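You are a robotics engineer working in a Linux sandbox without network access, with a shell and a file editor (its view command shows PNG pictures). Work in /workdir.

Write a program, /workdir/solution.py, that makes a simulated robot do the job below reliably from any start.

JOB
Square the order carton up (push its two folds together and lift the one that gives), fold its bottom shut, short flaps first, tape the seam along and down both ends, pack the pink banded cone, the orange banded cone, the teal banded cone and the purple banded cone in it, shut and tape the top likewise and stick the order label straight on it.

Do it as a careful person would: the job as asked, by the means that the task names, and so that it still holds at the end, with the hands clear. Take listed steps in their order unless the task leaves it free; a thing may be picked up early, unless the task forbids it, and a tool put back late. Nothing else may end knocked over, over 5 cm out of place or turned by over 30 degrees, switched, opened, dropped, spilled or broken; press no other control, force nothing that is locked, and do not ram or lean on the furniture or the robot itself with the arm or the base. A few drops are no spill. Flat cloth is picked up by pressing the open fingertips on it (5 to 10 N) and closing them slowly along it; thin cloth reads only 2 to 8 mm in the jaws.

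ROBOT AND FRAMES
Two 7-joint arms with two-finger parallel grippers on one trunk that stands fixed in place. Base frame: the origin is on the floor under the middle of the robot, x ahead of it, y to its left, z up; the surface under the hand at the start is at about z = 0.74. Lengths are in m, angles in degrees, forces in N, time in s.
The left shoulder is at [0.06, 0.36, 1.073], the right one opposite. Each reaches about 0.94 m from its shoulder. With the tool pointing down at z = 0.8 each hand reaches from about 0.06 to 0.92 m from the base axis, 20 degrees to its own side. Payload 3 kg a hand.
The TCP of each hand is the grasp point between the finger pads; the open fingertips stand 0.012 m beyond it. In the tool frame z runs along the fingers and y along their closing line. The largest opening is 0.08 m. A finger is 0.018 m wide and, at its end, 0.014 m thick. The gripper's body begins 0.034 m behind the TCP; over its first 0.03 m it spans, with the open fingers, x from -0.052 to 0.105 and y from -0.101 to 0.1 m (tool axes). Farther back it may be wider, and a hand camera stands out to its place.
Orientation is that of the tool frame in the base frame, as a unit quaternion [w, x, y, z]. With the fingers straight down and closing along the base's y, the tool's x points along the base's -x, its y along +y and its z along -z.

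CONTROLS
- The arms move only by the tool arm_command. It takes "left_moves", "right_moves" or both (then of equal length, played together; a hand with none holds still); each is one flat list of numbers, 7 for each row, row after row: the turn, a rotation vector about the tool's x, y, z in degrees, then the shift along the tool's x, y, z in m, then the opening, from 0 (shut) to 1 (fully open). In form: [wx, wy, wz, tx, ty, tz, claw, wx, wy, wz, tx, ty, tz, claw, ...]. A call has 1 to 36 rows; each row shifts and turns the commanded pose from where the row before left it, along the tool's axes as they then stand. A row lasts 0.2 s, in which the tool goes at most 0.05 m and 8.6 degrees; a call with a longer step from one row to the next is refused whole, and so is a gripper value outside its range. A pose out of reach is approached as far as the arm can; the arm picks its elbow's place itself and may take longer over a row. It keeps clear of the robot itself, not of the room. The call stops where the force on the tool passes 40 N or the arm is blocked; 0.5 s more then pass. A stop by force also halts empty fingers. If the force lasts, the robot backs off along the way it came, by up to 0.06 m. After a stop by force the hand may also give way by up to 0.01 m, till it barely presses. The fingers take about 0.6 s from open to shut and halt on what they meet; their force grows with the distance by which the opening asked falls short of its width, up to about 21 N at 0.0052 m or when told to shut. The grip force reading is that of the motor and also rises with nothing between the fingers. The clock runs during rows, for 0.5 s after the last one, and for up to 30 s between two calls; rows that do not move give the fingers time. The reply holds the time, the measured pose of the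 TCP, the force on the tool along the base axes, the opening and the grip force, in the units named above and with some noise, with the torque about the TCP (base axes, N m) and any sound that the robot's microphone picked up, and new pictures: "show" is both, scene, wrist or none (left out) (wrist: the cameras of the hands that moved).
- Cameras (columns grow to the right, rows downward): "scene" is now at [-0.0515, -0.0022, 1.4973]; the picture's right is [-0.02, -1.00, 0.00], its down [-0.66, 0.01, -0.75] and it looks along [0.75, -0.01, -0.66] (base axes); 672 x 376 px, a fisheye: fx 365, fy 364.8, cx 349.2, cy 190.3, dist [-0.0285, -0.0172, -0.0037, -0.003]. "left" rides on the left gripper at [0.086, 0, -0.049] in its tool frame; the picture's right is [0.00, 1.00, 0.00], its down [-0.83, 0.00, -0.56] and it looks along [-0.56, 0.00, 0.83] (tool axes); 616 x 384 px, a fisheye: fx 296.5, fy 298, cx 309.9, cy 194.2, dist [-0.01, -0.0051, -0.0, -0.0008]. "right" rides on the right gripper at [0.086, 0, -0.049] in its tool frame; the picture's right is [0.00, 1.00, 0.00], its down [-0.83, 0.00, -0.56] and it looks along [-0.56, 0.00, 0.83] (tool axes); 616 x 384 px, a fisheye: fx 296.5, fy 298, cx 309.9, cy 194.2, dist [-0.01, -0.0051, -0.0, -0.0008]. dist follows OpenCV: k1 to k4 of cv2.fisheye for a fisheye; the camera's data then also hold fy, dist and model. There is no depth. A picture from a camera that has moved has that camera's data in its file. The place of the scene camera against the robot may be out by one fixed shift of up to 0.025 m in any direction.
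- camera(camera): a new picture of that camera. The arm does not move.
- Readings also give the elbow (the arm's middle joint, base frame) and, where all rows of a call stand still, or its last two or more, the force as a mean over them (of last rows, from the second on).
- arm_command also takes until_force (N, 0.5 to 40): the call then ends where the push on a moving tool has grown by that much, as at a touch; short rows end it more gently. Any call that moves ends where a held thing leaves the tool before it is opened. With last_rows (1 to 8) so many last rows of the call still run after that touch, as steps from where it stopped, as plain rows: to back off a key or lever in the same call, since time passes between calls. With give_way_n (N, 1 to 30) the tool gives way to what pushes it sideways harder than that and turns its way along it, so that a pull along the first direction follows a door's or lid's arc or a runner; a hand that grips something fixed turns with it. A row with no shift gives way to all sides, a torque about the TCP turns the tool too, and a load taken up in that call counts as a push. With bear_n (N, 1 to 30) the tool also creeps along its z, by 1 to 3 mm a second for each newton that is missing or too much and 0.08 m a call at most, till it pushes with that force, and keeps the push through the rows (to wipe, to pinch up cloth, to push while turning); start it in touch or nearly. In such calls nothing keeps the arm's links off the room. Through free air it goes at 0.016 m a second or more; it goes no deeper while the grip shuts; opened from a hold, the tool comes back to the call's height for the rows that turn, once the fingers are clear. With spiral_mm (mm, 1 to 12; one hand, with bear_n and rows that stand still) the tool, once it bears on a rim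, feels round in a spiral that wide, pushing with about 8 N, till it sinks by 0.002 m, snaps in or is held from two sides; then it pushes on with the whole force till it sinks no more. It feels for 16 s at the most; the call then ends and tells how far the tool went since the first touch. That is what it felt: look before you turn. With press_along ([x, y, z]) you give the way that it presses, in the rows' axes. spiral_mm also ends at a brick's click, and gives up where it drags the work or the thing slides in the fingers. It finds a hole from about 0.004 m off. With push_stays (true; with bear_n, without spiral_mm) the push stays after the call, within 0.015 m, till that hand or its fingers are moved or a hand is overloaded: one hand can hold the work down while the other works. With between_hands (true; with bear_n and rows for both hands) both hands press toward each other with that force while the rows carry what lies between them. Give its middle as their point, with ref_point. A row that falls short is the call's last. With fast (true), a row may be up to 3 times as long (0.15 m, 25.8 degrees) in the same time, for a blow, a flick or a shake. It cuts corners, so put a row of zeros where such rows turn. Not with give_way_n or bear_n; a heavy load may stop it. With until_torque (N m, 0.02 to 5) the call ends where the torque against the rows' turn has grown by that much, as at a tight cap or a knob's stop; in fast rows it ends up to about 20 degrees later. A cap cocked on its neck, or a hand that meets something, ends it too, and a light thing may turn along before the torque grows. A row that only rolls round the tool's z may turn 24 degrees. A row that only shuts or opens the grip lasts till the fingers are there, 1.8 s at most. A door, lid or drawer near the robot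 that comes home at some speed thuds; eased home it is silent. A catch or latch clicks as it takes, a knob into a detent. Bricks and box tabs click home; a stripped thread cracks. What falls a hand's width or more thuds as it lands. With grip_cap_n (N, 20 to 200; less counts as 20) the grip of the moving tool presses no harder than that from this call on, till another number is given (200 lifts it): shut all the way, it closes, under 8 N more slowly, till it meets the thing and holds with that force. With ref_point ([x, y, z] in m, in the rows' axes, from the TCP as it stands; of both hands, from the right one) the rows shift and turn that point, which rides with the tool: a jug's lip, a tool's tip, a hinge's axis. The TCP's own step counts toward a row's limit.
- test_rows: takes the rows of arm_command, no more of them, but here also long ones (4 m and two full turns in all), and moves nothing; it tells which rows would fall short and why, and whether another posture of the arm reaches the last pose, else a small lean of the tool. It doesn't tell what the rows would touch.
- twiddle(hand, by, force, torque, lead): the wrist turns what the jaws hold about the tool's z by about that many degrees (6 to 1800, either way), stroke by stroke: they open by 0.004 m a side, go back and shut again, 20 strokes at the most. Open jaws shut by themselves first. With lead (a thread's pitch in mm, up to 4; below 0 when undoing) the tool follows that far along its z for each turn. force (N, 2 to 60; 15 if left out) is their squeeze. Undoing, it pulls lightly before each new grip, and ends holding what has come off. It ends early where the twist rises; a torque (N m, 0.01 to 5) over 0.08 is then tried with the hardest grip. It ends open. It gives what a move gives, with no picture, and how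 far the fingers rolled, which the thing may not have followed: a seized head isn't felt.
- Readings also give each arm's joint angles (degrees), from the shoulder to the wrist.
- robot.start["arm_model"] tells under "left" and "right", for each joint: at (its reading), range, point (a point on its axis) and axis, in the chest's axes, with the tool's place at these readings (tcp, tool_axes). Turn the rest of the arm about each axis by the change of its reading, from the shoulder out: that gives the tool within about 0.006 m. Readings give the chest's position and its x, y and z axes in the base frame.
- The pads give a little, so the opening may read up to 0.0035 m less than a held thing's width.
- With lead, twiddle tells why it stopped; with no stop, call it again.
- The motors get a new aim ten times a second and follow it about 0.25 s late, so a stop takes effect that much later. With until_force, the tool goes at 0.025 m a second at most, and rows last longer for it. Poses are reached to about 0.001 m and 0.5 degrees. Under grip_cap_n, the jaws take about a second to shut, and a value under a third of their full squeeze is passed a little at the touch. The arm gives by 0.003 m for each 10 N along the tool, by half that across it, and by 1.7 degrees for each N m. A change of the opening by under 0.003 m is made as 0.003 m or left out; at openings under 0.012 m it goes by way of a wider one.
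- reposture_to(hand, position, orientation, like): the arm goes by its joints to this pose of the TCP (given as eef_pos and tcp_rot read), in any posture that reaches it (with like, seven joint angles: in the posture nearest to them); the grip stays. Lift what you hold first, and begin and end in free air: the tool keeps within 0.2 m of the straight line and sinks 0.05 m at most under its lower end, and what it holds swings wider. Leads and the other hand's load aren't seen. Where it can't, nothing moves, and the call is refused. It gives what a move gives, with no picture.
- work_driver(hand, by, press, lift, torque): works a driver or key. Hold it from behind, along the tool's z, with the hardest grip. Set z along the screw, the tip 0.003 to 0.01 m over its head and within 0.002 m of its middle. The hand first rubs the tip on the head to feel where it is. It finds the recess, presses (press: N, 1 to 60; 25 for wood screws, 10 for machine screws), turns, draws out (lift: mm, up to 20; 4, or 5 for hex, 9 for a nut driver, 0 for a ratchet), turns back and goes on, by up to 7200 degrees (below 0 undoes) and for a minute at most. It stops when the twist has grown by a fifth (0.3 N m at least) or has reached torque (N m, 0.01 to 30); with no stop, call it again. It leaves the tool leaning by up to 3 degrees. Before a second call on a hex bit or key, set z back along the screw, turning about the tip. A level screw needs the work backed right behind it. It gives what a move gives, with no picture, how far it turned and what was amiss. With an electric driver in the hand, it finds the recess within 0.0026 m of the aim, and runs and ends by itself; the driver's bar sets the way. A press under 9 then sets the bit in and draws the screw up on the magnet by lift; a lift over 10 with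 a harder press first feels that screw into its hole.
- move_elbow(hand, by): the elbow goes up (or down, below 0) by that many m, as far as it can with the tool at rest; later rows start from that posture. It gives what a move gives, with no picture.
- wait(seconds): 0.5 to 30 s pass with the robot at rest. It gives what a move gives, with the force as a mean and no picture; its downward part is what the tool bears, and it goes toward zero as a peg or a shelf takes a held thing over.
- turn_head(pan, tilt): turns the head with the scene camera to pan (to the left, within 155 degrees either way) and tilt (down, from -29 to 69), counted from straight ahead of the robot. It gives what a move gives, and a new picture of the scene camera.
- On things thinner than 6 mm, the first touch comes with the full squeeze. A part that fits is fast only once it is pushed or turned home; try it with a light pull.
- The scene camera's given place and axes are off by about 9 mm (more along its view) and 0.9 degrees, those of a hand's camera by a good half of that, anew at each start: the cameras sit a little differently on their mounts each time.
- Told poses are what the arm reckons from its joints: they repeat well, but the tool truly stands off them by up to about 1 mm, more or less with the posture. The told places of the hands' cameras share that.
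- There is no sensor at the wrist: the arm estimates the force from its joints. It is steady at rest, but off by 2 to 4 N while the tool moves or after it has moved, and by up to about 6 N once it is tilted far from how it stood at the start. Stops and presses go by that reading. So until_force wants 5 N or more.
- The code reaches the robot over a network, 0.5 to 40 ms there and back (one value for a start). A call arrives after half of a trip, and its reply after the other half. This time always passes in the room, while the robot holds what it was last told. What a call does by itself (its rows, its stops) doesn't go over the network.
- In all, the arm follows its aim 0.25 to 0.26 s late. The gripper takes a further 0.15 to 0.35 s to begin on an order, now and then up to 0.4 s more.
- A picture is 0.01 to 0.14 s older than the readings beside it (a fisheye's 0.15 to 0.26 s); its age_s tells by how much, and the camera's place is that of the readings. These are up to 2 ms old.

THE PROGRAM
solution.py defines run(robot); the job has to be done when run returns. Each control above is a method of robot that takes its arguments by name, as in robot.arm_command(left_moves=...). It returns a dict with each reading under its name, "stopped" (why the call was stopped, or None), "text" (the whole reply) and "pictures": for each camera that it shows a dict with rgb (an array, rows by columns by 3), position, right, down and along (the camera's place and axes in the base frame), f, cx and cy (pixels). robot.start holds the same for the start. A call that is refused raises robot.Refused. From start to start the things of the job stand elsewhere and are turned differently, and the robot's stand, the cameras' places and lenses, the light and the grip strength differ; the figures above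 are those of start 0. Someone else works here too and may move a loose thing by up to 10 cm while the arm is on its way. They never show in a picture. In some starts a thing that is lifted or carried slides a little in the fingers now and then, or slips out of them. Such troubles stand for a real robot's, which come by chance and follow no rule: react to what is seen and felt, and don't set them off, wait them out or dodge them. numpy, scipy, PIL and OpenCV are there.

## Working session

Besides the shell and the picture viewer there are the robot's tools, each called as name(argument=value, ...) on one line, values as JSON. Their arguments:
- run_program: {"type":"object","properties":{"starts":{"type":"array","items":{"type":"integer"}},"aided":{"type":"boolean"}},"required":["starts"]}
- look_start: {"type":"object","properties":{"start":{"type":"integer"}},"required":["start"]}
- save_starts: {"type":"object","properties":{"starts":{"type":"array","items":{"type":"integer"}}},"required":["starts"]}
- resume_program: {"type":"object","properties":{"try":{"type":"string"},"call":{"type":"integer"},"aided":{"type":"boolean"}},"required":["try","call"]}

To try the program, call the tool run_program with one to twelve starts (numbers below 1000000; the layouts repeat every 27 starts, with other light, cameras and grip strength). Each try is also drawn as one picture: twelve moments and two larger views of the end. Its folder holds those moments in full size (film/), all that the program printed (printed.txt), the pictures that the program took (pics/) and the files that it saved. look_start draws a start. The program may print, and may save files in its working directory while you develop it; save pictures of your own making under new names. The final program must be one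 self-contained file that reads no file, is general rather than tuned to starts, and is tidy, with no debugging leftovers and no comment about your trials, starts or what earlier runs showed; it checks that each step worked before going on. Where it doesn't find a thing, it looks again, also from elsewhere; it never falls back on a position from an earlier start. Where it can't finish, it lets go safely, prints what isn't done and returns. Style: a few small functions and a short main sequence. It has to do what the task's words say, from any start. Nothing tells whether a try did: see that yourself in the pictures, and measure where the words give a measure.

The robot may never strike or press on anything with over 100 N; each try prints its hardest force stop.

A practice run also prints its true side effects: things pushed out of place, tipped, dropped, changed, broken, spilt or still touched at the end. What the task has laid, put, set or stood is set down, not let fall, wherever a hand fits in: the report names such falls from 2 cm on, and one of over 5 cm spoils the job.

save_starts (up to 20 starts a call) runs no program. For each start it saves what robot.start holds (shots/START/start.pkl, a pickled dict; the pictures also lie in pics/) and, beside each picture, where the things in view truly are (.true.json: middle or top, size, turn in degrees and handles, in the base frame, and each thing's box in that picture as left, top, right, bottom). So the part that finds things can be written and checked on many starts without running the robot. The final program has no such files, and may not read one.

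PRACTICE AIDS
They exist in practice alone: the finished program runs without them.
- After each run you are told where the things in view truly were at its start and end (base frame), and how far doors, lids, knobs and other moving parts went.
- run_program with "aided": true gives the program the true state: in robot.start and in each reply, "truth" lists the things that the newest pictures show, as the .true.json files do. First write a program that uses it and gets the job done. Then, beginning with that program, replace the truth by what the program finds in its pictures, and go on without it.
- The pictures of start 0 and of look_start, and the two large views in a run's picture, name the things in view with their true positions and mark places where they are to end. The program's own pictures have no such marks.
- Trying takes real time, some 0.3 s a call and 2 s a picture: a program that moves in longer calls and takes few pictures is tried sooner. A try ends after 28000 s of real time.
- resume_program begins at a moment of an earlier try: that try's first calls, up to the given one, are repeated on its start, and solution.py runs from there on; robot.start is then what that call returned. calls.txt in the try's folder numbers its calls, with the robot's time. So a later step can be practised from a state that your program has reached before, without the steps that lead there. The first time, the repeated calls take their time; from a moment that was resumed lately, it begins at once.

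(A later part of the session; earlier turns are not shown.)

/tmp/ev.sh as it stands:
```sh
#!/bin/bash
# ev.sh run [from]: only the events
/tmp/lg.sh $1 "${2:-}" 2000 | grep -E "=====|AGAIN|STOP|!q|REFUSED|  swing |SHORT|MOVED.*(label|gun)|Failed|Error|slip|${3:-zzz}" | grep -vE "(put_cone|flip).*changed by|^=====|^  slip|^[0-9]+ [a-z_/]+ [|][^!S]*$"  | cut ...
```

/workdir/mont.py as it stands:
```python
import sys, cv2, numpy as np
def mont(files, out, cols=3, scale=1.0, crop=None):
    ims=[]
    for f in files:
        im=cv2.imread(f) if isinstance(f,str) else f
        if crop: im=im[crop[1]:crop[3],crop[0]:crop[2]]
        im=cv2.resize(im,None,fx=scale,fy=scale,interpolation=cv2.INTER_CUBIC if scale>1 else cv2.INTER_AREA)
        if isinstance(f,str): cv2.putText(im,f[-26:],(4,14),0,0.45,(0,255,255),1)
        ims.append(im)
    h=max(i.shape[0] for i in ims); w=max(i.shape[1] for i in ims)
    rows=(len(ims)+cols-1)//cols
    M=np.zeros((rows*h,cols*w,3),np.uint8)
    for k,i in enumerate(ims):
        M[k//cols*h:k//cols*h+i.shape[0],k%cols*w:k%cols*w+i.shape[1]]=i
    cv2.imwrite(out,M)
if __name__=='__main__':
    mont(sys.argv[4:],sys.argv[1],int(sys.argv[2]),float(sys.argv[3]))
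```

run_program(starts=[5020,5021,5022,5023,5024,5025,5026,5027,5028,5029], aided=false)

```text
start 5020: the program ran to its end; ended at 1175 s after 690 calls; force stops 0; side effects: none; picture: runs/136_start5020/film.png
truly, at the start (base frame, m): pink banded cone middle [0.498, 0.127, 0.787], turned 134.0 degrees; order carton inside top [0.664, 0.194, 0.819], turned -83.0 degrees; orange banded cone middle [0.472, -0.096, 0.787], turned -139.0 degrees; teal banded cone middle [0.591, -0.223, 0.787], turned 105.0 degrees; purple banded cone middle [0.491, -0.242, 0.787], turned -85.0 degrees; order label middle [0.728, -0.172, 0.815], turned -86.0 degrees; label feeder middle [0.754, -0.17, 0.777], turned -86.0 degrees; order carton left bottom flap middle [0.62, 0.219, 0.748], turned to 0.0 degrees (shut 90.0, open 0.0); order carton front bottom flap middle [0.62, 0.188, 0.742], turned to -0.0 degrees (shut 90.0, open 0.0); order carton left wall middle [0.715, 0.231, 0.748], turned to 2.0 degrees (shut 90.0, open 0.0); red tape gun middle [0.604, 0.407, 0.769], turned -1.0 degrees; order carton back bottom flap middle [0.639, 0.04, 0.751], turned to 0.0 degrees (shut 90.0, open 0.0); order carton right bottom flap middle [0.647, 0.01, 0.744], turned to -0.0 degrees (shut 90.0, open 0.0); order carton back wall middle [0.737, 0.052, 0.751], turned to 178.0 degrees (shut 90.0, open 0.0); order carton left top flap middle [0.809, 0.243, 0.748], turned to 0.0 degrees (shut 90.0, open 0.0); order carton right wall middle [0.741, 0.022, 0.744], turned to 2.0 degrees (shut 90.0, open 0.0)
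truly, at the end (base frame, m): order carton middle [0.49, 0.088, 0.802], turned 13.0 degrees; order label middle [0.522, -0.026, 0.865], turned -78.0 degrees; order carton front top flap middle [0.499, 0.051, 0.863], turned to 90.2 degrees (shut 90.0, open 0.0); order carton back top flap middle [0.512, -0.026, 0.863], turned to 90.3 degrees (shut 90.0, open 0.0); order carton right top flap middle [0.572, 0.029, 0.859], turned to 90.0 degrees (shut 90.0, open 0.0); order carton left top flap middle [0.439, -0.004, 0.859], turned to 90.0 degrees (shut 90.0, open 0.0); order carton back wall middle [0.521, -0.063, 0.802], turned to 88.4 degrees (shut 90.0, open 0.0)
truly, parts that move: order carton left bottom flap turns from 90 (shut) to 0 (open) degrees: 0 at the start, 0 to 98.7 on the way, 89.7 at the end; order carton front bottom flap turns from 90 (shut) to 0 (open) degrees: -0 at the start, -0 to 90.3 on the way, 90 at the end; order carton left wall turns from 90 (shut) to 0 (open) degrees: 2 at the start, 2 to 135 on the way, 91.6 at the end; order carton back bottom flap turns from 90 (shut) to 0 (open) degrees: 0 at the start, -17.6 to 90.3 on the way, 90 at the end; order carton right bottom flap turns from 90 (shut) to 0 (open) degrees: -0 at the start, -0 to 99.6 on the way, 89.8 at the end; order carton back wall turns from 90 (shut) to 0 (open) degrees: 178 at the start, 45 to 178 on the way, 88.4 at the end; order carton left top flap turns from 90 (shut) to 0 (open) degrees: 0 at the start, -22.2 to 90.7 on the way, 90 at the end; order carton right wall turns from 90 (shut) to 0 (open) degrees: 2 at the start, 2 to 135 on the way, 91.6 at the end

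start 5021: the program ran to its end; ended at 1435 s after 855 calls; force stops 0; side effects: none; picture: runs/136_start5021/film.png
truly, at the start (base frame, m): pink banded cone middle [0.331, -0.175, 0.787], turned -63.0 degrees; order carton inside top [0.473, 0.186, 0.818], turned -118.0 degrees; orange banded cone middle [0.42, -0.236, 0.787], turned 69.0 degrees; teal banded cone middle [0.349, -0.082, 0.787], turned -121.0 degrees; purple banded cone middle [0.438, -0.152, 0.787], turned 18.0 degrees; order label middle [0.644, -0.053, 0.815], turned -93.0 degrees; order carton left wall middle [0.535, 0.188, 0.748], turned to 2.0 degrees (shut 90.0, open 0.0); order carton left bottom flap middle [0.451, 0.232, 0.748], turned to 0.0 degrees (shut 90.0, open 0.0); order carton left top flap middle [0.619, 0.144, 0.748], turned to 0.0 degrees (shut 90.0, open 0.0); order carton front bottom flap middle [0.434, 0.207, 0.742], turned to 0.0 degrees (shut 90.0, open 0.0); order carton front top flap middle [0.609, 0.115, 0.742], turned to 0.0 degrees (shut 90.0, open 0.0); label feeder middle [0.67, -0.054, 0.777], turned -93.0 degrees; order carton right top flap middle [0.522, -0.043, 0.744], turned to -0.0 degrees (shut 90.0, open 0.0); leaflet middle [0.834, 0.255, 0.873], turned -80.0 degrees; order carton back top flap middle [0.54, -0.018, 0.751], turned to 0.0 degrees (shut 90.0, open 0.0); order carton back wall middle [0.452, 0.028, 0.751], turned to 178.0 degrees (shut 90.0, open 0.0)
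truly, at the end (base frame, m): order carton middle [0.442, 0.204, 0.802], turned 2.0 degrees; order label middle [0.449, 0.091, 0.865], turned -88.0 degrees; order carton front top flap middle [0.444, 0.166, 0.863], turned to 90.3 degrees (shut 90.0, open 0.0); order carton right top flap middle [0.513, 0.13, 0.859], turned to 90.7 degrees (shut 90.0, open 0.0); order carton back top flap middle [0.445, 0.088, 0.863], turned to 90.4 degrees (shut 90.0, open 0.0); order carton left top flap middle [0.376, 0.124, 0.859], turned to 90.6 degrees (shut 90.0, open 0.0); order carton left wall middle [0.337, 0.123, 0.802], turned to 90.5 degrees (shut 90.0, open 0.0); order carton back wall middle [0.447, 0.05, 0.802], turned to 89.4 degrees (shut 90.0, open 0.0)
truly, parts that move: order carton left wall turns from 90 (shut) to 0 (open) degrees: 2 at the start, 2 to 135 on the way, 90.5 at the end; order carton left bottom flap turns from 90 (shut) to 0 (open) degrees: 0 at the start, 0 to 99.6 on the way, 89.7 at the end; order carton left top flap turns from 90 (shut) to 0 (open) degrees: 0 at the start, -24.4 to 96.2 on the way, 90.6 at the end; order carton front bottom flap turns from 90 (shut) to 0 (open) degrees: 0 at the start, 0 to 90.6 on the way, 90 at the end; order carton front top flap turns from 90 (shut) to 0 (open) degrees: 0 at the start, -49 to 90.6 on the way, 90.3 at the end; order carton right top flap turns from 90 (shut) to 0 (open) degrees: -0 at the start, -24.9 to 95.9 on the way, 90.7 at the end; order carton back top flap turns from 90 (shut) to 0 (open) degrees: 0 at the start, -49 to 90.7 on the way, 90.4 at the end; order carton back wall turns from 90 (shut) to 0 (open) degrees: 178 at the start, 45 to 178 on the way, 89.4 at the end

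start 5022: the program ran to its end; ended at 1150 s after 689 calls; force stops 0; side effects: none; picture: runs/136_start5022/film.png
truly, at the start (base frame, m): pink banded cone middle [0.464, -0.086, 0.787], turned -110.0 degrees; order carton inside top [0.523, 0.246, 0.818], turned -102.0 degrees; orange banded cone middle [0.514, -0.206, 0.787], turned 45.0 degrees; teal banded cone middle [0.559, -0.075, 0.787], turned 72.0 degrees; purple banded cone middle [0.384, -0.12, 0.787], turned 94.0 degrees; order label middle [0.684, -0.153, 0.815], turned -90.0 degrees; order carton left wall middle [0.583, 0.264, 0.748], turned to 2.0 degrees (shut 90.0, open 0.0); label feeder middle [0.71, -0.153, 0.777], turned -90.0 degrees; order carton left top flap middle [0.676, 0.244, 0.748], turned to 0.0 degrees (shut 90.0, open 0.0); order carton left bottom flap middle [0.49, 0.284, 0.748], turned to 0.0 degrees (shut 90.0, open 0.0); order carton front top flap middle [0.673, 0.214, 0.742], turned to 0.0 degrees (shut 90.0, open 0.0); order carton front bottom flap middle [0.48, 0.255, 0.742], turned to 0.0 degrees (shut 90.0, open 0.0); red tape gun middle [0.549, 0.434, 0.769], turned 1.0 degrees; order carton back wall middle [0.545, 0.088, 0.751], turned to 178.0 degrees (shut 90.0, open 0.0); order carton back top flap middle [0.642, 0.067, 0.751], turned to 0.0 degrees (shut 90.0, open 0.0); order carton back bottom flap middle [0.449, 0.109, 0.751], turned to 0.0 degrees (shut 90.0, open 0.0)
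truly, at the end (base frame, m): order carton middle [0.46, 0.07, 0.802], turned 13.0 degrees; order label middle [0.488, -0.041, 0.865], turned -77.0 degrees; order carton back top flap middle [0.481, -0.043, 0.863], turned to 90.3 degrees (shut 90.0, open 0.0); order carton front top flap middle [0.468, 0.033, 0.863], turned to 90.2 degrees (shut 90.0, open 0.0); order carton right top flap middle [0.542, 0.011, 0.859], turned to 90.0 degrees (shut 90.0, open 0.0); order carton left top flap middle [0.408, -0.021, 0.859], turned to 90.0 degrees (shut 90.0, open 0.0); order carton back wall middle [0.49, -0.081, 0.802], turned to 88.7 degrees (shut 90.0, open 0.0); red tape gun middle [0.548, 0.433, 0.769], turned 1.0 degrees
truly, parts that move: order carton left wall turns from 90 (shut) to 0 (open) degrees: 2 at the start, 2 to 135 on the way, 91.3 at the end; order carton left top flap turns from 90 (shut) to 0 (open) degrees: 0 at the start, -21.2 to 91 on the way, 90 at the end; order carton left bottom flap turns from 90 (shut) to 0 (open) degrees: 0 at the start, 0 to 96.6 on the way, 89.7 at the end; order carton front top flap turns from 90 (shut) to 0 (open) degrees: 0 at the start, -49.1 to 90.4 on the way, 90.2 at the end; order carton front bottom flap turns from 90 (shut) to 0 (open) degrees: 0 at the start, -1.4 to 90.4 on the way, 90 at the end; order carton back wall turns from 90 (shut) to 0 (open) degrees: 178 at the start, 45 to 178 on the way, 88.7 at the end; order carton back top flap turns from 90 (shut) to 0 (open) degrees: 0 at the start, -49.4 to 90.4 on the way, 90.3 at the end; order carton back bottom flap turns from 90 (shut) to 0 (open) degrees: 0 at the start, -19 to 90.3 on the way, 90 at the end

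start 5023: the program ran to its end; ended at 1185 s after 702 calls; force stops 0; side effects: none; picture: runs/136_start5023/film.png
truly, at the start (base frame, m): pink banded cone middle [0.445, -0.119, 0.787], turned 102.0 degrees; order carton inside top [0.47, 0.175, 0.818], turned -63.0 degrees; orange banded cone middle [0.586, -0.254, 0.787], turned -3.0 degrees; teal banded cone middle [0.525, -0.105, 0.787], turned 149.0 degrees; purple banded cone middle [0.512, -0.213, 0.787], turned -88.0 degrees; order label middle [0.674, -0.103, 0.815], turned -64.0 degrees; order carton left top flap middle [0.589, 0.27, 0.748], turned to 0.0 degrees (shut 90.0, open 0.0); order carton front top flap middle [0.606, 0.245, 0.742], turned to 0.0 degrees (shut 90.0, open 0.0); order carton left wall middle [0.505, 0.227, 0.748], turned to 2.0 degrees (shut 90.0, open 0.0); order carton back top flap middle [0.674, 0.111, 0.751], turned to 0.0 degrees (shut 90.0, open 0.0); order carton back wall middle [0.586, 0.066, 0.751], turned to 178.0 degrees (shut 90.0, open 0.0); red tape gun middle [0.524, 0.422, 0.769], turned 2.0 degrees; order carton right wall middle [0.6, 0.039, 0.744], turned to 2.0 degrees (shut 90.0, open 0.0); order carton left bottom flap middle [0.42, 0.184, 0.748], turned to 0.0 degrees (shut 90.0, open 0.0); label feeder middle [0.698, -0.091, 0.777], turned -64.0 degrees; order carton front bottom flap middle [0.43, 0.155, 0.742], turned to 0.0 degrees (shut 90.0, open 0.0)
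truly, at the end (base frame, m): order carton middle [0.459, 0.103, 0.802], turned 8.0 degrees; order label middle [0.483, -0.008, 0.865], turned -83.0 degrees; order carton front top flap middle [0.464, 0.065, 0.863], turned to 90.2 degrees (shut 90.0, open 0.0); order carton right top flap middle [0.535, 0.037, 0.859], turned to 90.0 degrees (shut 90.0, open 0.0); order carton back top flap middle [0.471, -0.012, 0.863], turned to 90.3 degrees (shut 90.0, open 0.0); order carton left top flap middle [0.4, 0.016, 0.859], turned to 90.0 degrees (shut 90.0, open 0.0); order carton back wall middle [0.476, -0.05, 0.802], turned to 88.5 degrees (shut 90.0, open 0.0); red tape gun middle [0.524, 0.422, 0.769], turned 2.0 degrees
truly, parts that move: order carton left top flap turns from 90 (shut) to 0 (open) degrees: 0 at the start, -25.2 to 90.4 on the way, 90 at the end; order carton front top flap turns from 90 (shut) to 0 (open) degrees: 0 at the start, -48.5 to 90.3 on the way, 90.2 at the end; order carton left wall turns from 90 (shut) to 0 (open) degrees: 2 at the start, 2 to 135 on the way, 91.5 at the end; order carton back top flap turns from 90 (shut) to 0 (open) degrees: 0 at the start, -48.5 to 90.4 on the way, 90.3 at the end; order carton back wall turns from 90 (shut) to 0 (open) degrees: 178 at the start, 45 to 178 on the way, 88.5 at the end; order carton right wall turns from 90 (shut) to 0 (open) degrees: 2 at the start, 2 to 135 on the way, 91.5 at the end; order carton left bottom flap turns from 90 (shut) to 0 (open) degrees: 0 at the start, 0 to 99.1 on the way, 89.7 at the end; order carton front bottom flap turns from 90 (shut) to 0 (open) degrees: 0 at the start, 0 to 90.3 on the way, 90 at the end

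start 5024: the program ran to its end; ended at 1203 s after 708 calls; force stops 0; side effects: none; picture: runs/136_start5024/film.png
truly, at the start (base frame, m): pink banded cone middle [0.403, -0.099, 0.787], turned 62.0 degrees; order carton inside top [0.525, 0.224, 0.818], turned -82.0 degrees; orange banded cone middle [0.569, -0.296, 0.787], turned 65.0 degrees; teal banded cone middle [0.474, -0.107, 0.787], turned 177.0 degrees; purple banded cone middle [0.438, -0.224, 0.787], turned -66.0 degrees; order label middle [0.659, -0.127, 0.815], turned -96.0 degrees; order carton back wall middle [0.601, 0.083, 0.751], turned to 178.0 degrees (shut 90.0, open 0.0); order carton left wall middle [0.575, 0.261, 0.748], turned to 2.0 degrees (shut 90.0, open 0.0); order carton back top flap middle [0.699, 0.098, 0.751], turned to 0.0 degrees (shut 90.0, open 0.0); order carton back bottom flap middle [0.503, 0.069, 0.751], turned to 0.0 degrees (shut 90.0, open 0.0); order carton right wall middle [0.606, 0.053, 0.744], turned to 2.0 degrees (shut 90.0, open 0.0); label feeder middle [0.685, -0.13, 0.777], turned -96.0 degrees; order carton left top flap middle [0.669, 0.275, 0.748], turned to 0.0 degrees (shut 90.0, open 0.0); order carton left bottom flap middle [0.481, 0.247, 0.748], turned to 0.0 degrees (shut 90.0, open 0.0); order carton front top flap middle [0.677, 0.246, 0.742], turned to 0.0 degrees (shut 90.0, open 0.0); order carton front bottom flap middle [0.482, 0.217, 0.742], turned to 0.0 degrees (shut 90.0, open 0.0)
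truly, at the end (base frame, m): order carton middle [0.467, 0.138, 0.802], turned 4.0 degrees; order label middle [0.475, 0.024, 0.865], turned -87.0 degrees; order carton front top flap middle [0.469, 0.1, 0.863], turned to 90.1 degrees (shut 90.0, open 0.0); order carton right top flap middle [0.538, 0.067, 0.859], turned to 90.0 degrees (shut 90.0, open 0.0); order carton left top flap middle [0.401, 0.056, 0.859], turned to 90.0 degrees (shut 90.0, open 0.0); order carton back top flap middle [0.47, 0.023, 0.863], turned to 90.3 degrees (shut 90.0, open 0.0)
truly, parts that move: order carton back wall turns from 90 (shut) to 0 (open) degrees: 178 at the start, 45 to 178 on the way, 88.6 at the end; order carton left wall turns from 90 (shut) to 0 (open) degrees: 2 at the start, 2 to 135 on the way, 91.4 at the end; order carton back top flap turns from 90 (shut) to 0 (open) degrees: 0 at the start, -48.6 to 90.4 on the way, 90.3 at the end; order carton back bottom flap turns from 90 (shut) to 0 (open) degrees: 0 at the start, -22.1 to 90.3 on the way, 90 at the end; order carton right wall turns from 90 (shut) to 0 (open) degrees: 2 at the start, 2 to 135 on the way, 91.4 at the end; order carton left top flap turns from 90 (shut) to 0 (open) degrees: 0 at the start, -23.9 to 90.6 on the way, 90 at the end; order carton left bottom flap turns from 90 (shut) to 0 (open) degrees: 0 at the start, 0 to 98.4 on the way, 89.7 at the end; order carton front top flap turns from 90 (shut) to 0 (open) degrees: 0 at the start, -48.6 to 90.4 on the way, 90.1 at the end

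start 5025: the program ran to its end; ended at 1396 s after 858 calls; force stops 0; side effects: none; picture: runs/136_start5025/film.png
truly, at the start (base frame, m): pink banded cone middle [0.589, -0.119, 0.787], turned 96.0 degrees; order carton inside top [0.597, 0.216, 0.818], turned -86.0 degrees; orange banded cone middle [0.497, -0.173, 0.787], turned 173.0 degrees; teal banded cone middle [0.84, 0.046, 0.787], turned 92.0 degrees; purple banded cone middle [0.631, -0.298, 0.787], turned 124.0 degrees; order label middle [0.767, -0.092, 0.815], turned -101.0 degrees; order carton left wall middle [0.649, 0.25, 0.748], turned to 2.0 degrees (shut 90.0, open 0.0); order carton left bottom flap middle [0.555, 0.243, 0.748], turned to 0.0 degrees (shut 90.0, open 0.0); order carton front bottom flap middle [0.553, 0.213, 0.742], turned to 0.0 degrees (shut 90.0, open 0.0); order carton left top flap middle [0.744, 0.257, 0.748], turned to 0.0 degrees (shut 90.0, open 0.0); red tape gun middle [0.713, 0.419, 0.769], turned 2.0 degrees; order carton front top flap middle [0.75, 0.228, 0.742], turned to 0.0 degrees (shut 90.0, open 0.0); order carton back wall middle [0.663, 0.071, 0.751], turned to 178.0 degrees (shut 90.0, open 0.0); order carton back bottom flap middle [0.565, 0.063, 0.751], turned to 0.0 degrees (shut 90.0, open 0.0); order carton back top flap middle [0.762, 0.078, 0.751], turned to 0.0 degrees (shut 90.0, open 0.0); order carton right wall middle [0.666, 0.04, 0.744], turned to 2.0 degrees (shut 90.0, open 0.0)
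truly, at the end (base frame, m): order carton middle [0.556, 0.191, 0.802], turned 11.0 degrees; order label middle [0.584, 0.082, 0.865], turned -78.0 degrees; order carton front top flap middle [0.563, 0.154, 0.863], turned to 89.9 degrees (shut 90.0, open 0.0); order carton left top flap middle [0.502, 0.101, 0.859], turned to 89.8 degrees (shut 90.0, open 0.0); order carton right top flap middle [0.636, 0.13, 0.859], turned to 89.8 degrees (shut 90.0, open 0.0); order carton back top flap middle [0.575, 0.077, 0.863], turned to 90.1 degrees (shut 90.0, open 0.0); order carton left wall middle [0.464, 0.094, 0.802], turned to 91.5 degrees (shut 90.0, open 0.0); order carton back wall middle [0.582, 0.04, 0.802], turned to 88.5 degrees (shut 90.0, open 0.0)
truly, parts that move: order carton left wall turns from 90 (shut) to 0 (open) degrees: 2 at the start, 2 to 135 on the way, 91.5 at the end; order carton left bottom flap turns from 90 (shut) to 0 (open) degrees: 0 at the start, 0 to 98.2 on the way, 89.7 at the end; order carton front bottom flap turns from 90 (shut) to 0 (open) degrees: 0 at the start, -1.5 to 90.3 on the way, 90 at the end; order carton left top flap turns from 90 (shut) to 0 (open) degrees: 0 at the start, -23.3 to 90.5 on the way, 89.8 at the end; order carton front top flap turns from 90 (shut) to 0 (open) degrees: 0 at the start, -48.7 to 90.4 on the way, 89.9 at the end; order carton back wall turns from 90 (shut) to 0 (open) degrees: 178 at the start, 45 to 178 on the way, 88.5 at the end; order carton back bottom flap turns from 90 (shut) to 0 (open) degrees: 0 at the start, -13.8 to 90.3 on the way, 90 at the end; order carton back top flap turns from 90 (shut) to 0 (open) degrees: 0 at the start, -48.9 to 90.4 on the way, 90.1 at the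 end

start 5026: the program ran to its end; ended at 1099 s after 664 calls; force stops 0; side effects: none; picture: runs/136_start5026/film.png
truly, at the start (base frame, m): order carton middle [0.604, 0.034, 0.742], turned -55.0 degrees; pink banded cone middle [0.603, -0.298, 0.787], turned -167.0 degrees; order carton inside top [0.559, 0.003, 0.818], turned -55.0 degrees; orange banded cone middle [0.528, -0.409, 0.787], turned 29.0 degrees; teal banded cone middle [0.474, -0.309, 0.787], turned -25.0 degrees; purple banded cone middle [0.708, -0.437, 0.787], turned -36.0 degrees; order label middle [0.716, -0.272, 0.815], turned -93.0 degrees; order carton left bottom flap middle [0.509, 0.004, 0.748], turned to 0.0 degrees (shut 90.0, open 0.0); order carton left wall middle [0.587, 0.059, 0.748], turned to 2.0 degrees (shut 90.0, open 0.0); order carton front bottom flap middle [0.523, -0.022, 0.742], turned to 0.0 degrees (shut 90.0, open 0.0); order carton left top flap middle [0.665, 0.113, 0.748], turned to 0.0 degrees (shut 90.0, open 0.0); order carton front top flap middle [0.685, 0.091, 0.742], turned to 0.0 degrees (shut 90.0, open 0.0); order carton back bottom flap middle [0.609, -0.145, 0.751], turned to 0.0 degrees (shut 90.0, open 0.0); red tape gun middle [0.638, 0.273, 0.769], turned 2.0 degrees; order carton back wall middle [0.69, -0.089, 0.751], turned to 178.0 degrees (shut 90.0, open 0.0); order carton right bottom flap middle [0.629, -0.168, 0.744], turned to -0.0 degrees (shut 90.0, open 0.0)
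truly, at the end (base frame, m): order carton middle [0.489, 0.081, 0.802], turned 8.0 degrees; order label middle [0.51, -0.03, 0.865], turned -83.0 degrees; order carton front top flap middle [0.494, 0.043, 0.863], turned to 90.2 degrees (shut 90.0, open 0.0); order carton back top flap middle [0.501, -0.034, 0.863], turned to 90.3 degrees (shut 90.0, open 0.0); order carton right top flap middle [0.566, 0.015, 0.859], turned to 90.0 degrees (shut 90.0, open 0.0); order carton left top flap middle [0.43, -0.006, 0.859], turned to 90.0 degrees (shut 90.0, open 0.0); order carton back wall middle [0.507, -0.072, 0.802], turned to 88.7 degrees (shut 90.0, open 0.0); red tape gun middle [0.64, 0.274, 0.769], turned 2.0 degrees
truly, parts that move: order carton left bottom flap turns from 90 (shut) to 0 (open) degrees: 0 at the start, 0 to 99.9 on the way, 89.7 at the end; order carton left wall turns from 90 (shut) to 0 (open) degrees: 2 at the start, 2 to 135 on the way, 91.3 at the end; order carton front bottom flap turns from 90 (shut) to 0 (open) degrees: 0 at the start, -1.4 to 90.3 on the way, 90 at the end; order carton left top flap turns from 90 (shut) to 0 (open) degrees: 0 at the start, -24.2 to 90.8 on the way, 90 at the end; order carton front top flap turns from 90 (shut) to 0 (open) degrees: 0 at the start, -48.7 to 90.4 on the way, 90.2 at the end; order carton back bottom flap turns from 90 (shut) to 0 (open) degrees: 0 at the start, -14.4 to 90.3 on the way, 90 at the end; order carton back wall turns from 90 (shut) to 0 (open) degrees: 178 at the start, 45 to 178 on the way, 88.7 at the end; order carton right bottom flap turns from 90 (shut) to 0 (open) degrees: -0 at the start, -0 to 100.1 on the way, 89.7 at the end

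start 5027: the program ran to its end; ended at 1121 s after 672 calls; force stops 0; side effects: none; picture: runs/136_start5027/film.png
truly, at the start (base frame, m): pink banded cone middle [0.436, -0.171, 0.787], turned -152.0 degrees; order carton inside top [0.605, 0.129, 0.818], turned -115.0 degrees; orange banded cone middle [0.512, -0.219, 0.787], turned -71.0 degrees; teal banded cone middle [0.622, -0.351, 0.787], turned -22.0 degrees; purple banded cone middle [0.731, -0.286, 0.787], turned 11.0 degrees; order label middle [0.737, -0.144, 0.815], turned -112.0 degrees; order carton left bottom flap middle [0.581, 0.173, 0.748], turned to 0.0 degrees (shut 90.0, open 0.0); order carton left wall middle [0.667, 0.133, 0.748], turned to 2.0 degrees (shut 90.0, open 0.0); order carton front bottom flap middle [0.565, 0.148, 0.742], turned to 0.0 degrees (shut 90.0, open 0.0); order carton back bottom flap middle [0.501, 0.012, 0.751], turned to 0.0 degrees (shut 90.0, open 0.0); order carton back wall middle [0.591, -0.03, 0.751], turned to 178.0 degrees (shut 90.0, open 0.0); order carton left top flap middle [0.753, 0.092, 0.748], turned to 0.0 degrees (shut 90.0, open 0.0); order carton front top flap middle [0.744, 0.064, 0.742], turned to 0.0 degrees (shut 90.0, open 0.0); order carton right bottom flap middle [0.492, -0.017, 0.744], turned to -0.0 degrees (shut 90.0, open 0.0); order carton right wall middle [0.578, -0.057, 0.744], turned to 2.0 degrees (shut 90.0, open 0.0); order carton back top flap middle [0.68, -0.072, 0.751], turned to 0.0 degrees (shut 90.0, open 0.0)
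truly, at the end (base frame, m): order carton middle [0.5, 0.163, 0.802], turned 6.0 degrees; order label middle [0.518, 0.049, 0.865], turned -85.0 degrees; order carton front top flap middle [0.504, 0.125, 0.863], turned to 90.2 degrees (shut 90.0, open 0.0); order carton right top flap middle [0.574, 0.094, 0.859], turned to 90.0 degrees (shut 90.0, open 0.0); order carton left top flap middle [0.438, 0.078, 0.859], turned to 90.0 degrees (shut 90.0, open 0.0); order carton back top flap middle [0.508, 0.047, 0.863], turned to 90.3 degrees (shut 90.0, open 0.0); order carton left wall middle [0.4, 0.075, 0.802], turned to 91.4 degrees (shut 90.0, open 0.0); red tape gun middle [0.59, 0.384, 0.769], turned 0.0 degrees
truly, parts that move: order carton left bottom flap turns from 90 (shut) to 0 (open) degrees: 0 at the start, 0 to 99.9 on the way, 89.7 at the end; order carton left wall turns from 90 (shut) to 0 (open) degrees: 2 at the start, 2 to 135 on the way, 91.4 at the end; order carton front bottom flap turns from 90 (shut) to 0 (open) degrees: 0 at the start, 0 to 90.3 on the way, 90 at the end; order carton back bottom flap turns from 90 (shut) to 0 (open) degrees: 0 at the start, -20 to 90.4 on the way, 90 at the end; order carton back wall turns from 90 (shut) to 0 (open) degrees: 178 at the start, 45 to 178 on the way, 88.6 at the end; order carton left top flap turns from 90 (shut) to 0 (open) degrees: 0 at the start, -23.6 to 90.7 on the way, 90 at the end; order carton front top flap turns from 90 (shut) to 0 (open) degrees: 0 at the start, -48.9 to 90.4 on the way, 90.2 at the end; order carton right bottom flap turns from 90 (shut) to 0 (open) degrees: -0 at the start, -0 to 100.1 on the way, 89.7 at the end

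start 5028: the program ran to its end; ended at 1125 s after 672 calls; force stops 0; side effects: none; picture: runs/136_start5028/film.png
truly, at the start (base frame, m): pink banded cone middle [0.464, -0.232, 0.787], turned 81.0 degrees; order carton inside top [0.459, 0.168, 0.819], turned -70.0 degrees; orange banded cone middle [0.449, -0.121, 0.787], turned 49.0 degrees; teal banded cone middle [0.589, -0.11, 0.787], turned -87.0 degrees; purple banded cone middle [0.527, -0.293, 0.787], turned -89.0 degrees; order label middle [0.743, -0.155, 0.815], turned -86.0 degrees; order carton right bottom flap middle [0.483, -0.015, 0.744], turned to -0.0 degrees (shut 90.0, open 0.0); order carton back bottom flap middle [0.469, 0.012, 0.751], turned to 0.0 degrees (shut 90.0, open 0.0); label feeder middle [0.769, -0.154, 0.777], turned -86.0 degrees; order carton right wall middle [0.572, 0.018, 0.744], turned to 2.0 degrees (shut 90.0, open 0.0); order carton back wall middle [0.562, 0.046, 0.751], turned to 178.0 degrees (shut 90.0, open 0.0); order carton left wall middle [0.5, 0.215, 0.748], turned to 2.0 degrees (shut 90.0, open 0.0); order carton back top flap middle [0.655, 0.081, 0.751], turned to 0.0 degrees (shut 90.0, open 0.0); order carton left top flap middle [0.589, 0.248, 0.748], turned to 0.0 degrees (shut 90.0, open 0.0); order carton front top flap middle [0.603, 0.221, 0.742], turned to -0.0 degrees (shut 90.0, open 0.0); order carton left bottom flap middle [0.411, 0.183, 0.748], turned to 0.0 degrees (shut 90.0, open 0.0)
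truly, at the end (base frame, m): order carton middle [0.508, 0.079, 0.802], turned 7.0 degrees; order label middle [0.525, -0.036, 0.865], turned -84.0 degrees; order carton front top flap middle [0.513, 0.041, 0.863], turned to 90.1 degrees (shut 90.0, open 0.0); order carton back top flap middle [0.517, -0.036, 0.863], turned to 90.2 degrees (shut 90.0, open 0.0); order carton left top flap middle [0.447, -0.007, 0.859], turned to 89.9 degrees (shut 90.0, open 0.0); order carton right top flap middle [0.583, 0.012, 0.859], turned to 89.9 degrees (shut 90.0, open 0.0); order carton back wall middle [0.521, -0.074, 0.802], turned to 88.3 degrees (shut 90.0, open 0.0); red tape gun middle [0.595, 0.384, 0.769], turned 1.0 degrees
truly, parts that move: order carton right bottom flap turns from 90 (shut) to 0 (open) degrees: -0 at the start, -0 to 99 on the way, 89.7 at the end; order carton back bottom flap turns from 90 (shut) to 0 (open) degrees: 0 at the start, -23.8 to 90.3 on the way, 90 at the end; order carton right wall turns from 90 (shut) to 0 (open) degrees: 2 at the start, 2 to 135 on the way, 91.7 at the end; order carton back wall turns from 90 (shut) to 0 (open) degrees: 178 at the start, 45 to 178 on the way, 88.3 at the end; order carton left wall turns from 90 (shut) to 0 (open) degrees: 2 at the start, 2 to 135 on the way, 91.7 at the end; order carton back top flap turns from 90 (shut) to 0 (open) degrees: 0 at the start, -48.5 to 90.4 on the way, 90.2 at the end; order carton left top flap turns from 90 (shut) to 0 (open) degrees: 0 at the start, -23.5 to 90.5 on the way, 89.9 at the end; order carton front top flap turns from 90 (shut) to 0 (open) degrees: -0 at the start, -49.1 to 90.4 on the way, 90.1 at the end

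start 5029: the program ran to its end; ended at 1317 s after 764 calls; force stops 0; side effects: none; picture: runs/136_start5029/film.png
truly, at the start (base frame, m): pink banded cone middle [0.88, -0.23, 0.787], turned 104.0 degrees; order carton inside top [0.584, 0.044, 0.818], turned -77.0 degrees; orange banded cone middle [0.635, -0.274, 0.787], turned -136.0 degrees; teal banded cone middle [0.554, -0.25, 0.787], turned -117.0 degrees; purple banded cone middle [0.653, -0.453, 0.787], turned -73.0 degrees; order label middle [0.783, -0.354, 0.815], turned -102.0 degrees; order carton left bottom flap middle [0.538, 0.065, 0.748], turned to 0.0 degrees (shut 90.0, open 0.0); order carton front bottom flap middle [0.541, 0.034, 0.742], turned to 0.0 degrees (shut 90.0, open 0.0); order carton left wall middle [0.631, 0.085, 0.748], turned to 2.0 degrees (shut 90.0, open 0.0); order carton back bottom flap middle [0.574, -0.112, 0.751], turned to 0.0 degrees (shut 90.0, open 0.0)
truly, at the end (base frame, m): order carton middle [0.564, 0.082, 0.802], turned 22.0 degrees; order label middle [0.613, -0.025, 0.865], turned -68.0 degrees; order carton front top flap middle [0.579, 0.047, 0.863], turned to 89.7 degrees (shut 90.0, open 0.0); order carton left top flap middle [0.528, -0.016, 0.859], turned to 89.7 degrees (shut 90.0, open 0.0); order carton back top flap middle [0.604, -0.026, 0.863], turned to 90.0 degrees (shut 90.0, open 0.0); order carton right top flap middle [0.655, 0.037, 0.859], turned to 89.7 degrees (shut 90.0, open 0.0); order carton back wall middle [0.618, -0.062, 0.802], turned to 88.7 degrees (shut 90.0, open 0.0); order carton left wall middle [0.492, -0.029, 0.802], turned to 91.3 degrees (shut 90.0, open 0.0)
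truly, parts that move: order carton left bottom flap turns from 90 (shut) to 0 (open) degrees: 0 at the start, 0 to 99.4 on the way, 89.7 at the end; order carton front bottom flap turns from 90 (shut) to 0 (open) degrees: 0 at the start, -1.3 to 90.4 on the way, 90 at the end; order carton left wall turns from 90 (shut) to 0 (open) degrees: 2 at the start, 2 to 135 on the way, 91.3 at the end; order carton back bottom flap turns from 90 (shut) to 0 (open) degrees: 0 at the start, -24.5 to 90.4 on the way, 90 at the end; order carton back wall turns from 90 (shut) to 0 (open) degrees: 178 at the start, 45 to 178 on the way, 88.7 at the end; order carton back top flap turns from 90 (shut) to 0 (open) degrees: 0 at the start, -48.7 to 90.4 on the way, 90 at the end; order carton left top flap turns from 90 (shut) to 0 (open) degrees: 0 at the start, -23.5 to 92.2 on the way, 89.7 at the end; order carton front top flap turns from 90 (shut) to 0 (open) degrees: 0 at the start, -48.7 to 90.5 on the way, 89.7 at the end
```

```bash
cd /workdir; for d in runs/136_*; do echo "$d: printed=[$(cat $d/printed.txt | head -3 | tr '\n' ' ')] $(cmp -s $d/solution.py solution.py && echo same)"; done; ls runs/136_start5020 runs/136_start5020/film; cat /tmp/evs.sh; python3 mont.py /tmp/m.png 4 0.55 runs/136_*/film/11_*.png
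```

```text
runs/136_start5020: printed=[] same
runs/136_start5021: printed=[] same
runs/136_start5022: printed=[] same
runs/136_start5023: printed=[] same
runs/136_start5024: printed=[] same
runs/136_start5025: printed=[] same
runs/136_start5026: printed=[] same
runs/136_start5027: printed=[] same
runs/136_start5028: printed=[] same
runs/136_start5029: printed=[] same
runs/136_start5020:
calls.txt
film
film.png
pics
printed.txt
solution.py

runs/136_start5020/film:
00_0s.png
01_43s.png
02_87s.png
03_126s.png
04_187s.png
05_292s.png
06_408s.png
07_622s.png
08_731s.png
09_860s.png
10_1059s.png
11_1175s.png
#!/bin/bash
for r in /workdir/runs/$1_start*; do r=${r##*/}; echo "== $r $(head -3 /workdir/runs/$r/printed.txt | cut -c1-200)"; /tmp/ev.sh $r "" "taped.*False" | grep -vE "swing_up.*changed by|MOVED stick_label|carry.*changed by|open_out/press" | uniq | cut -c1-170 | head -${2:-14}; done
```

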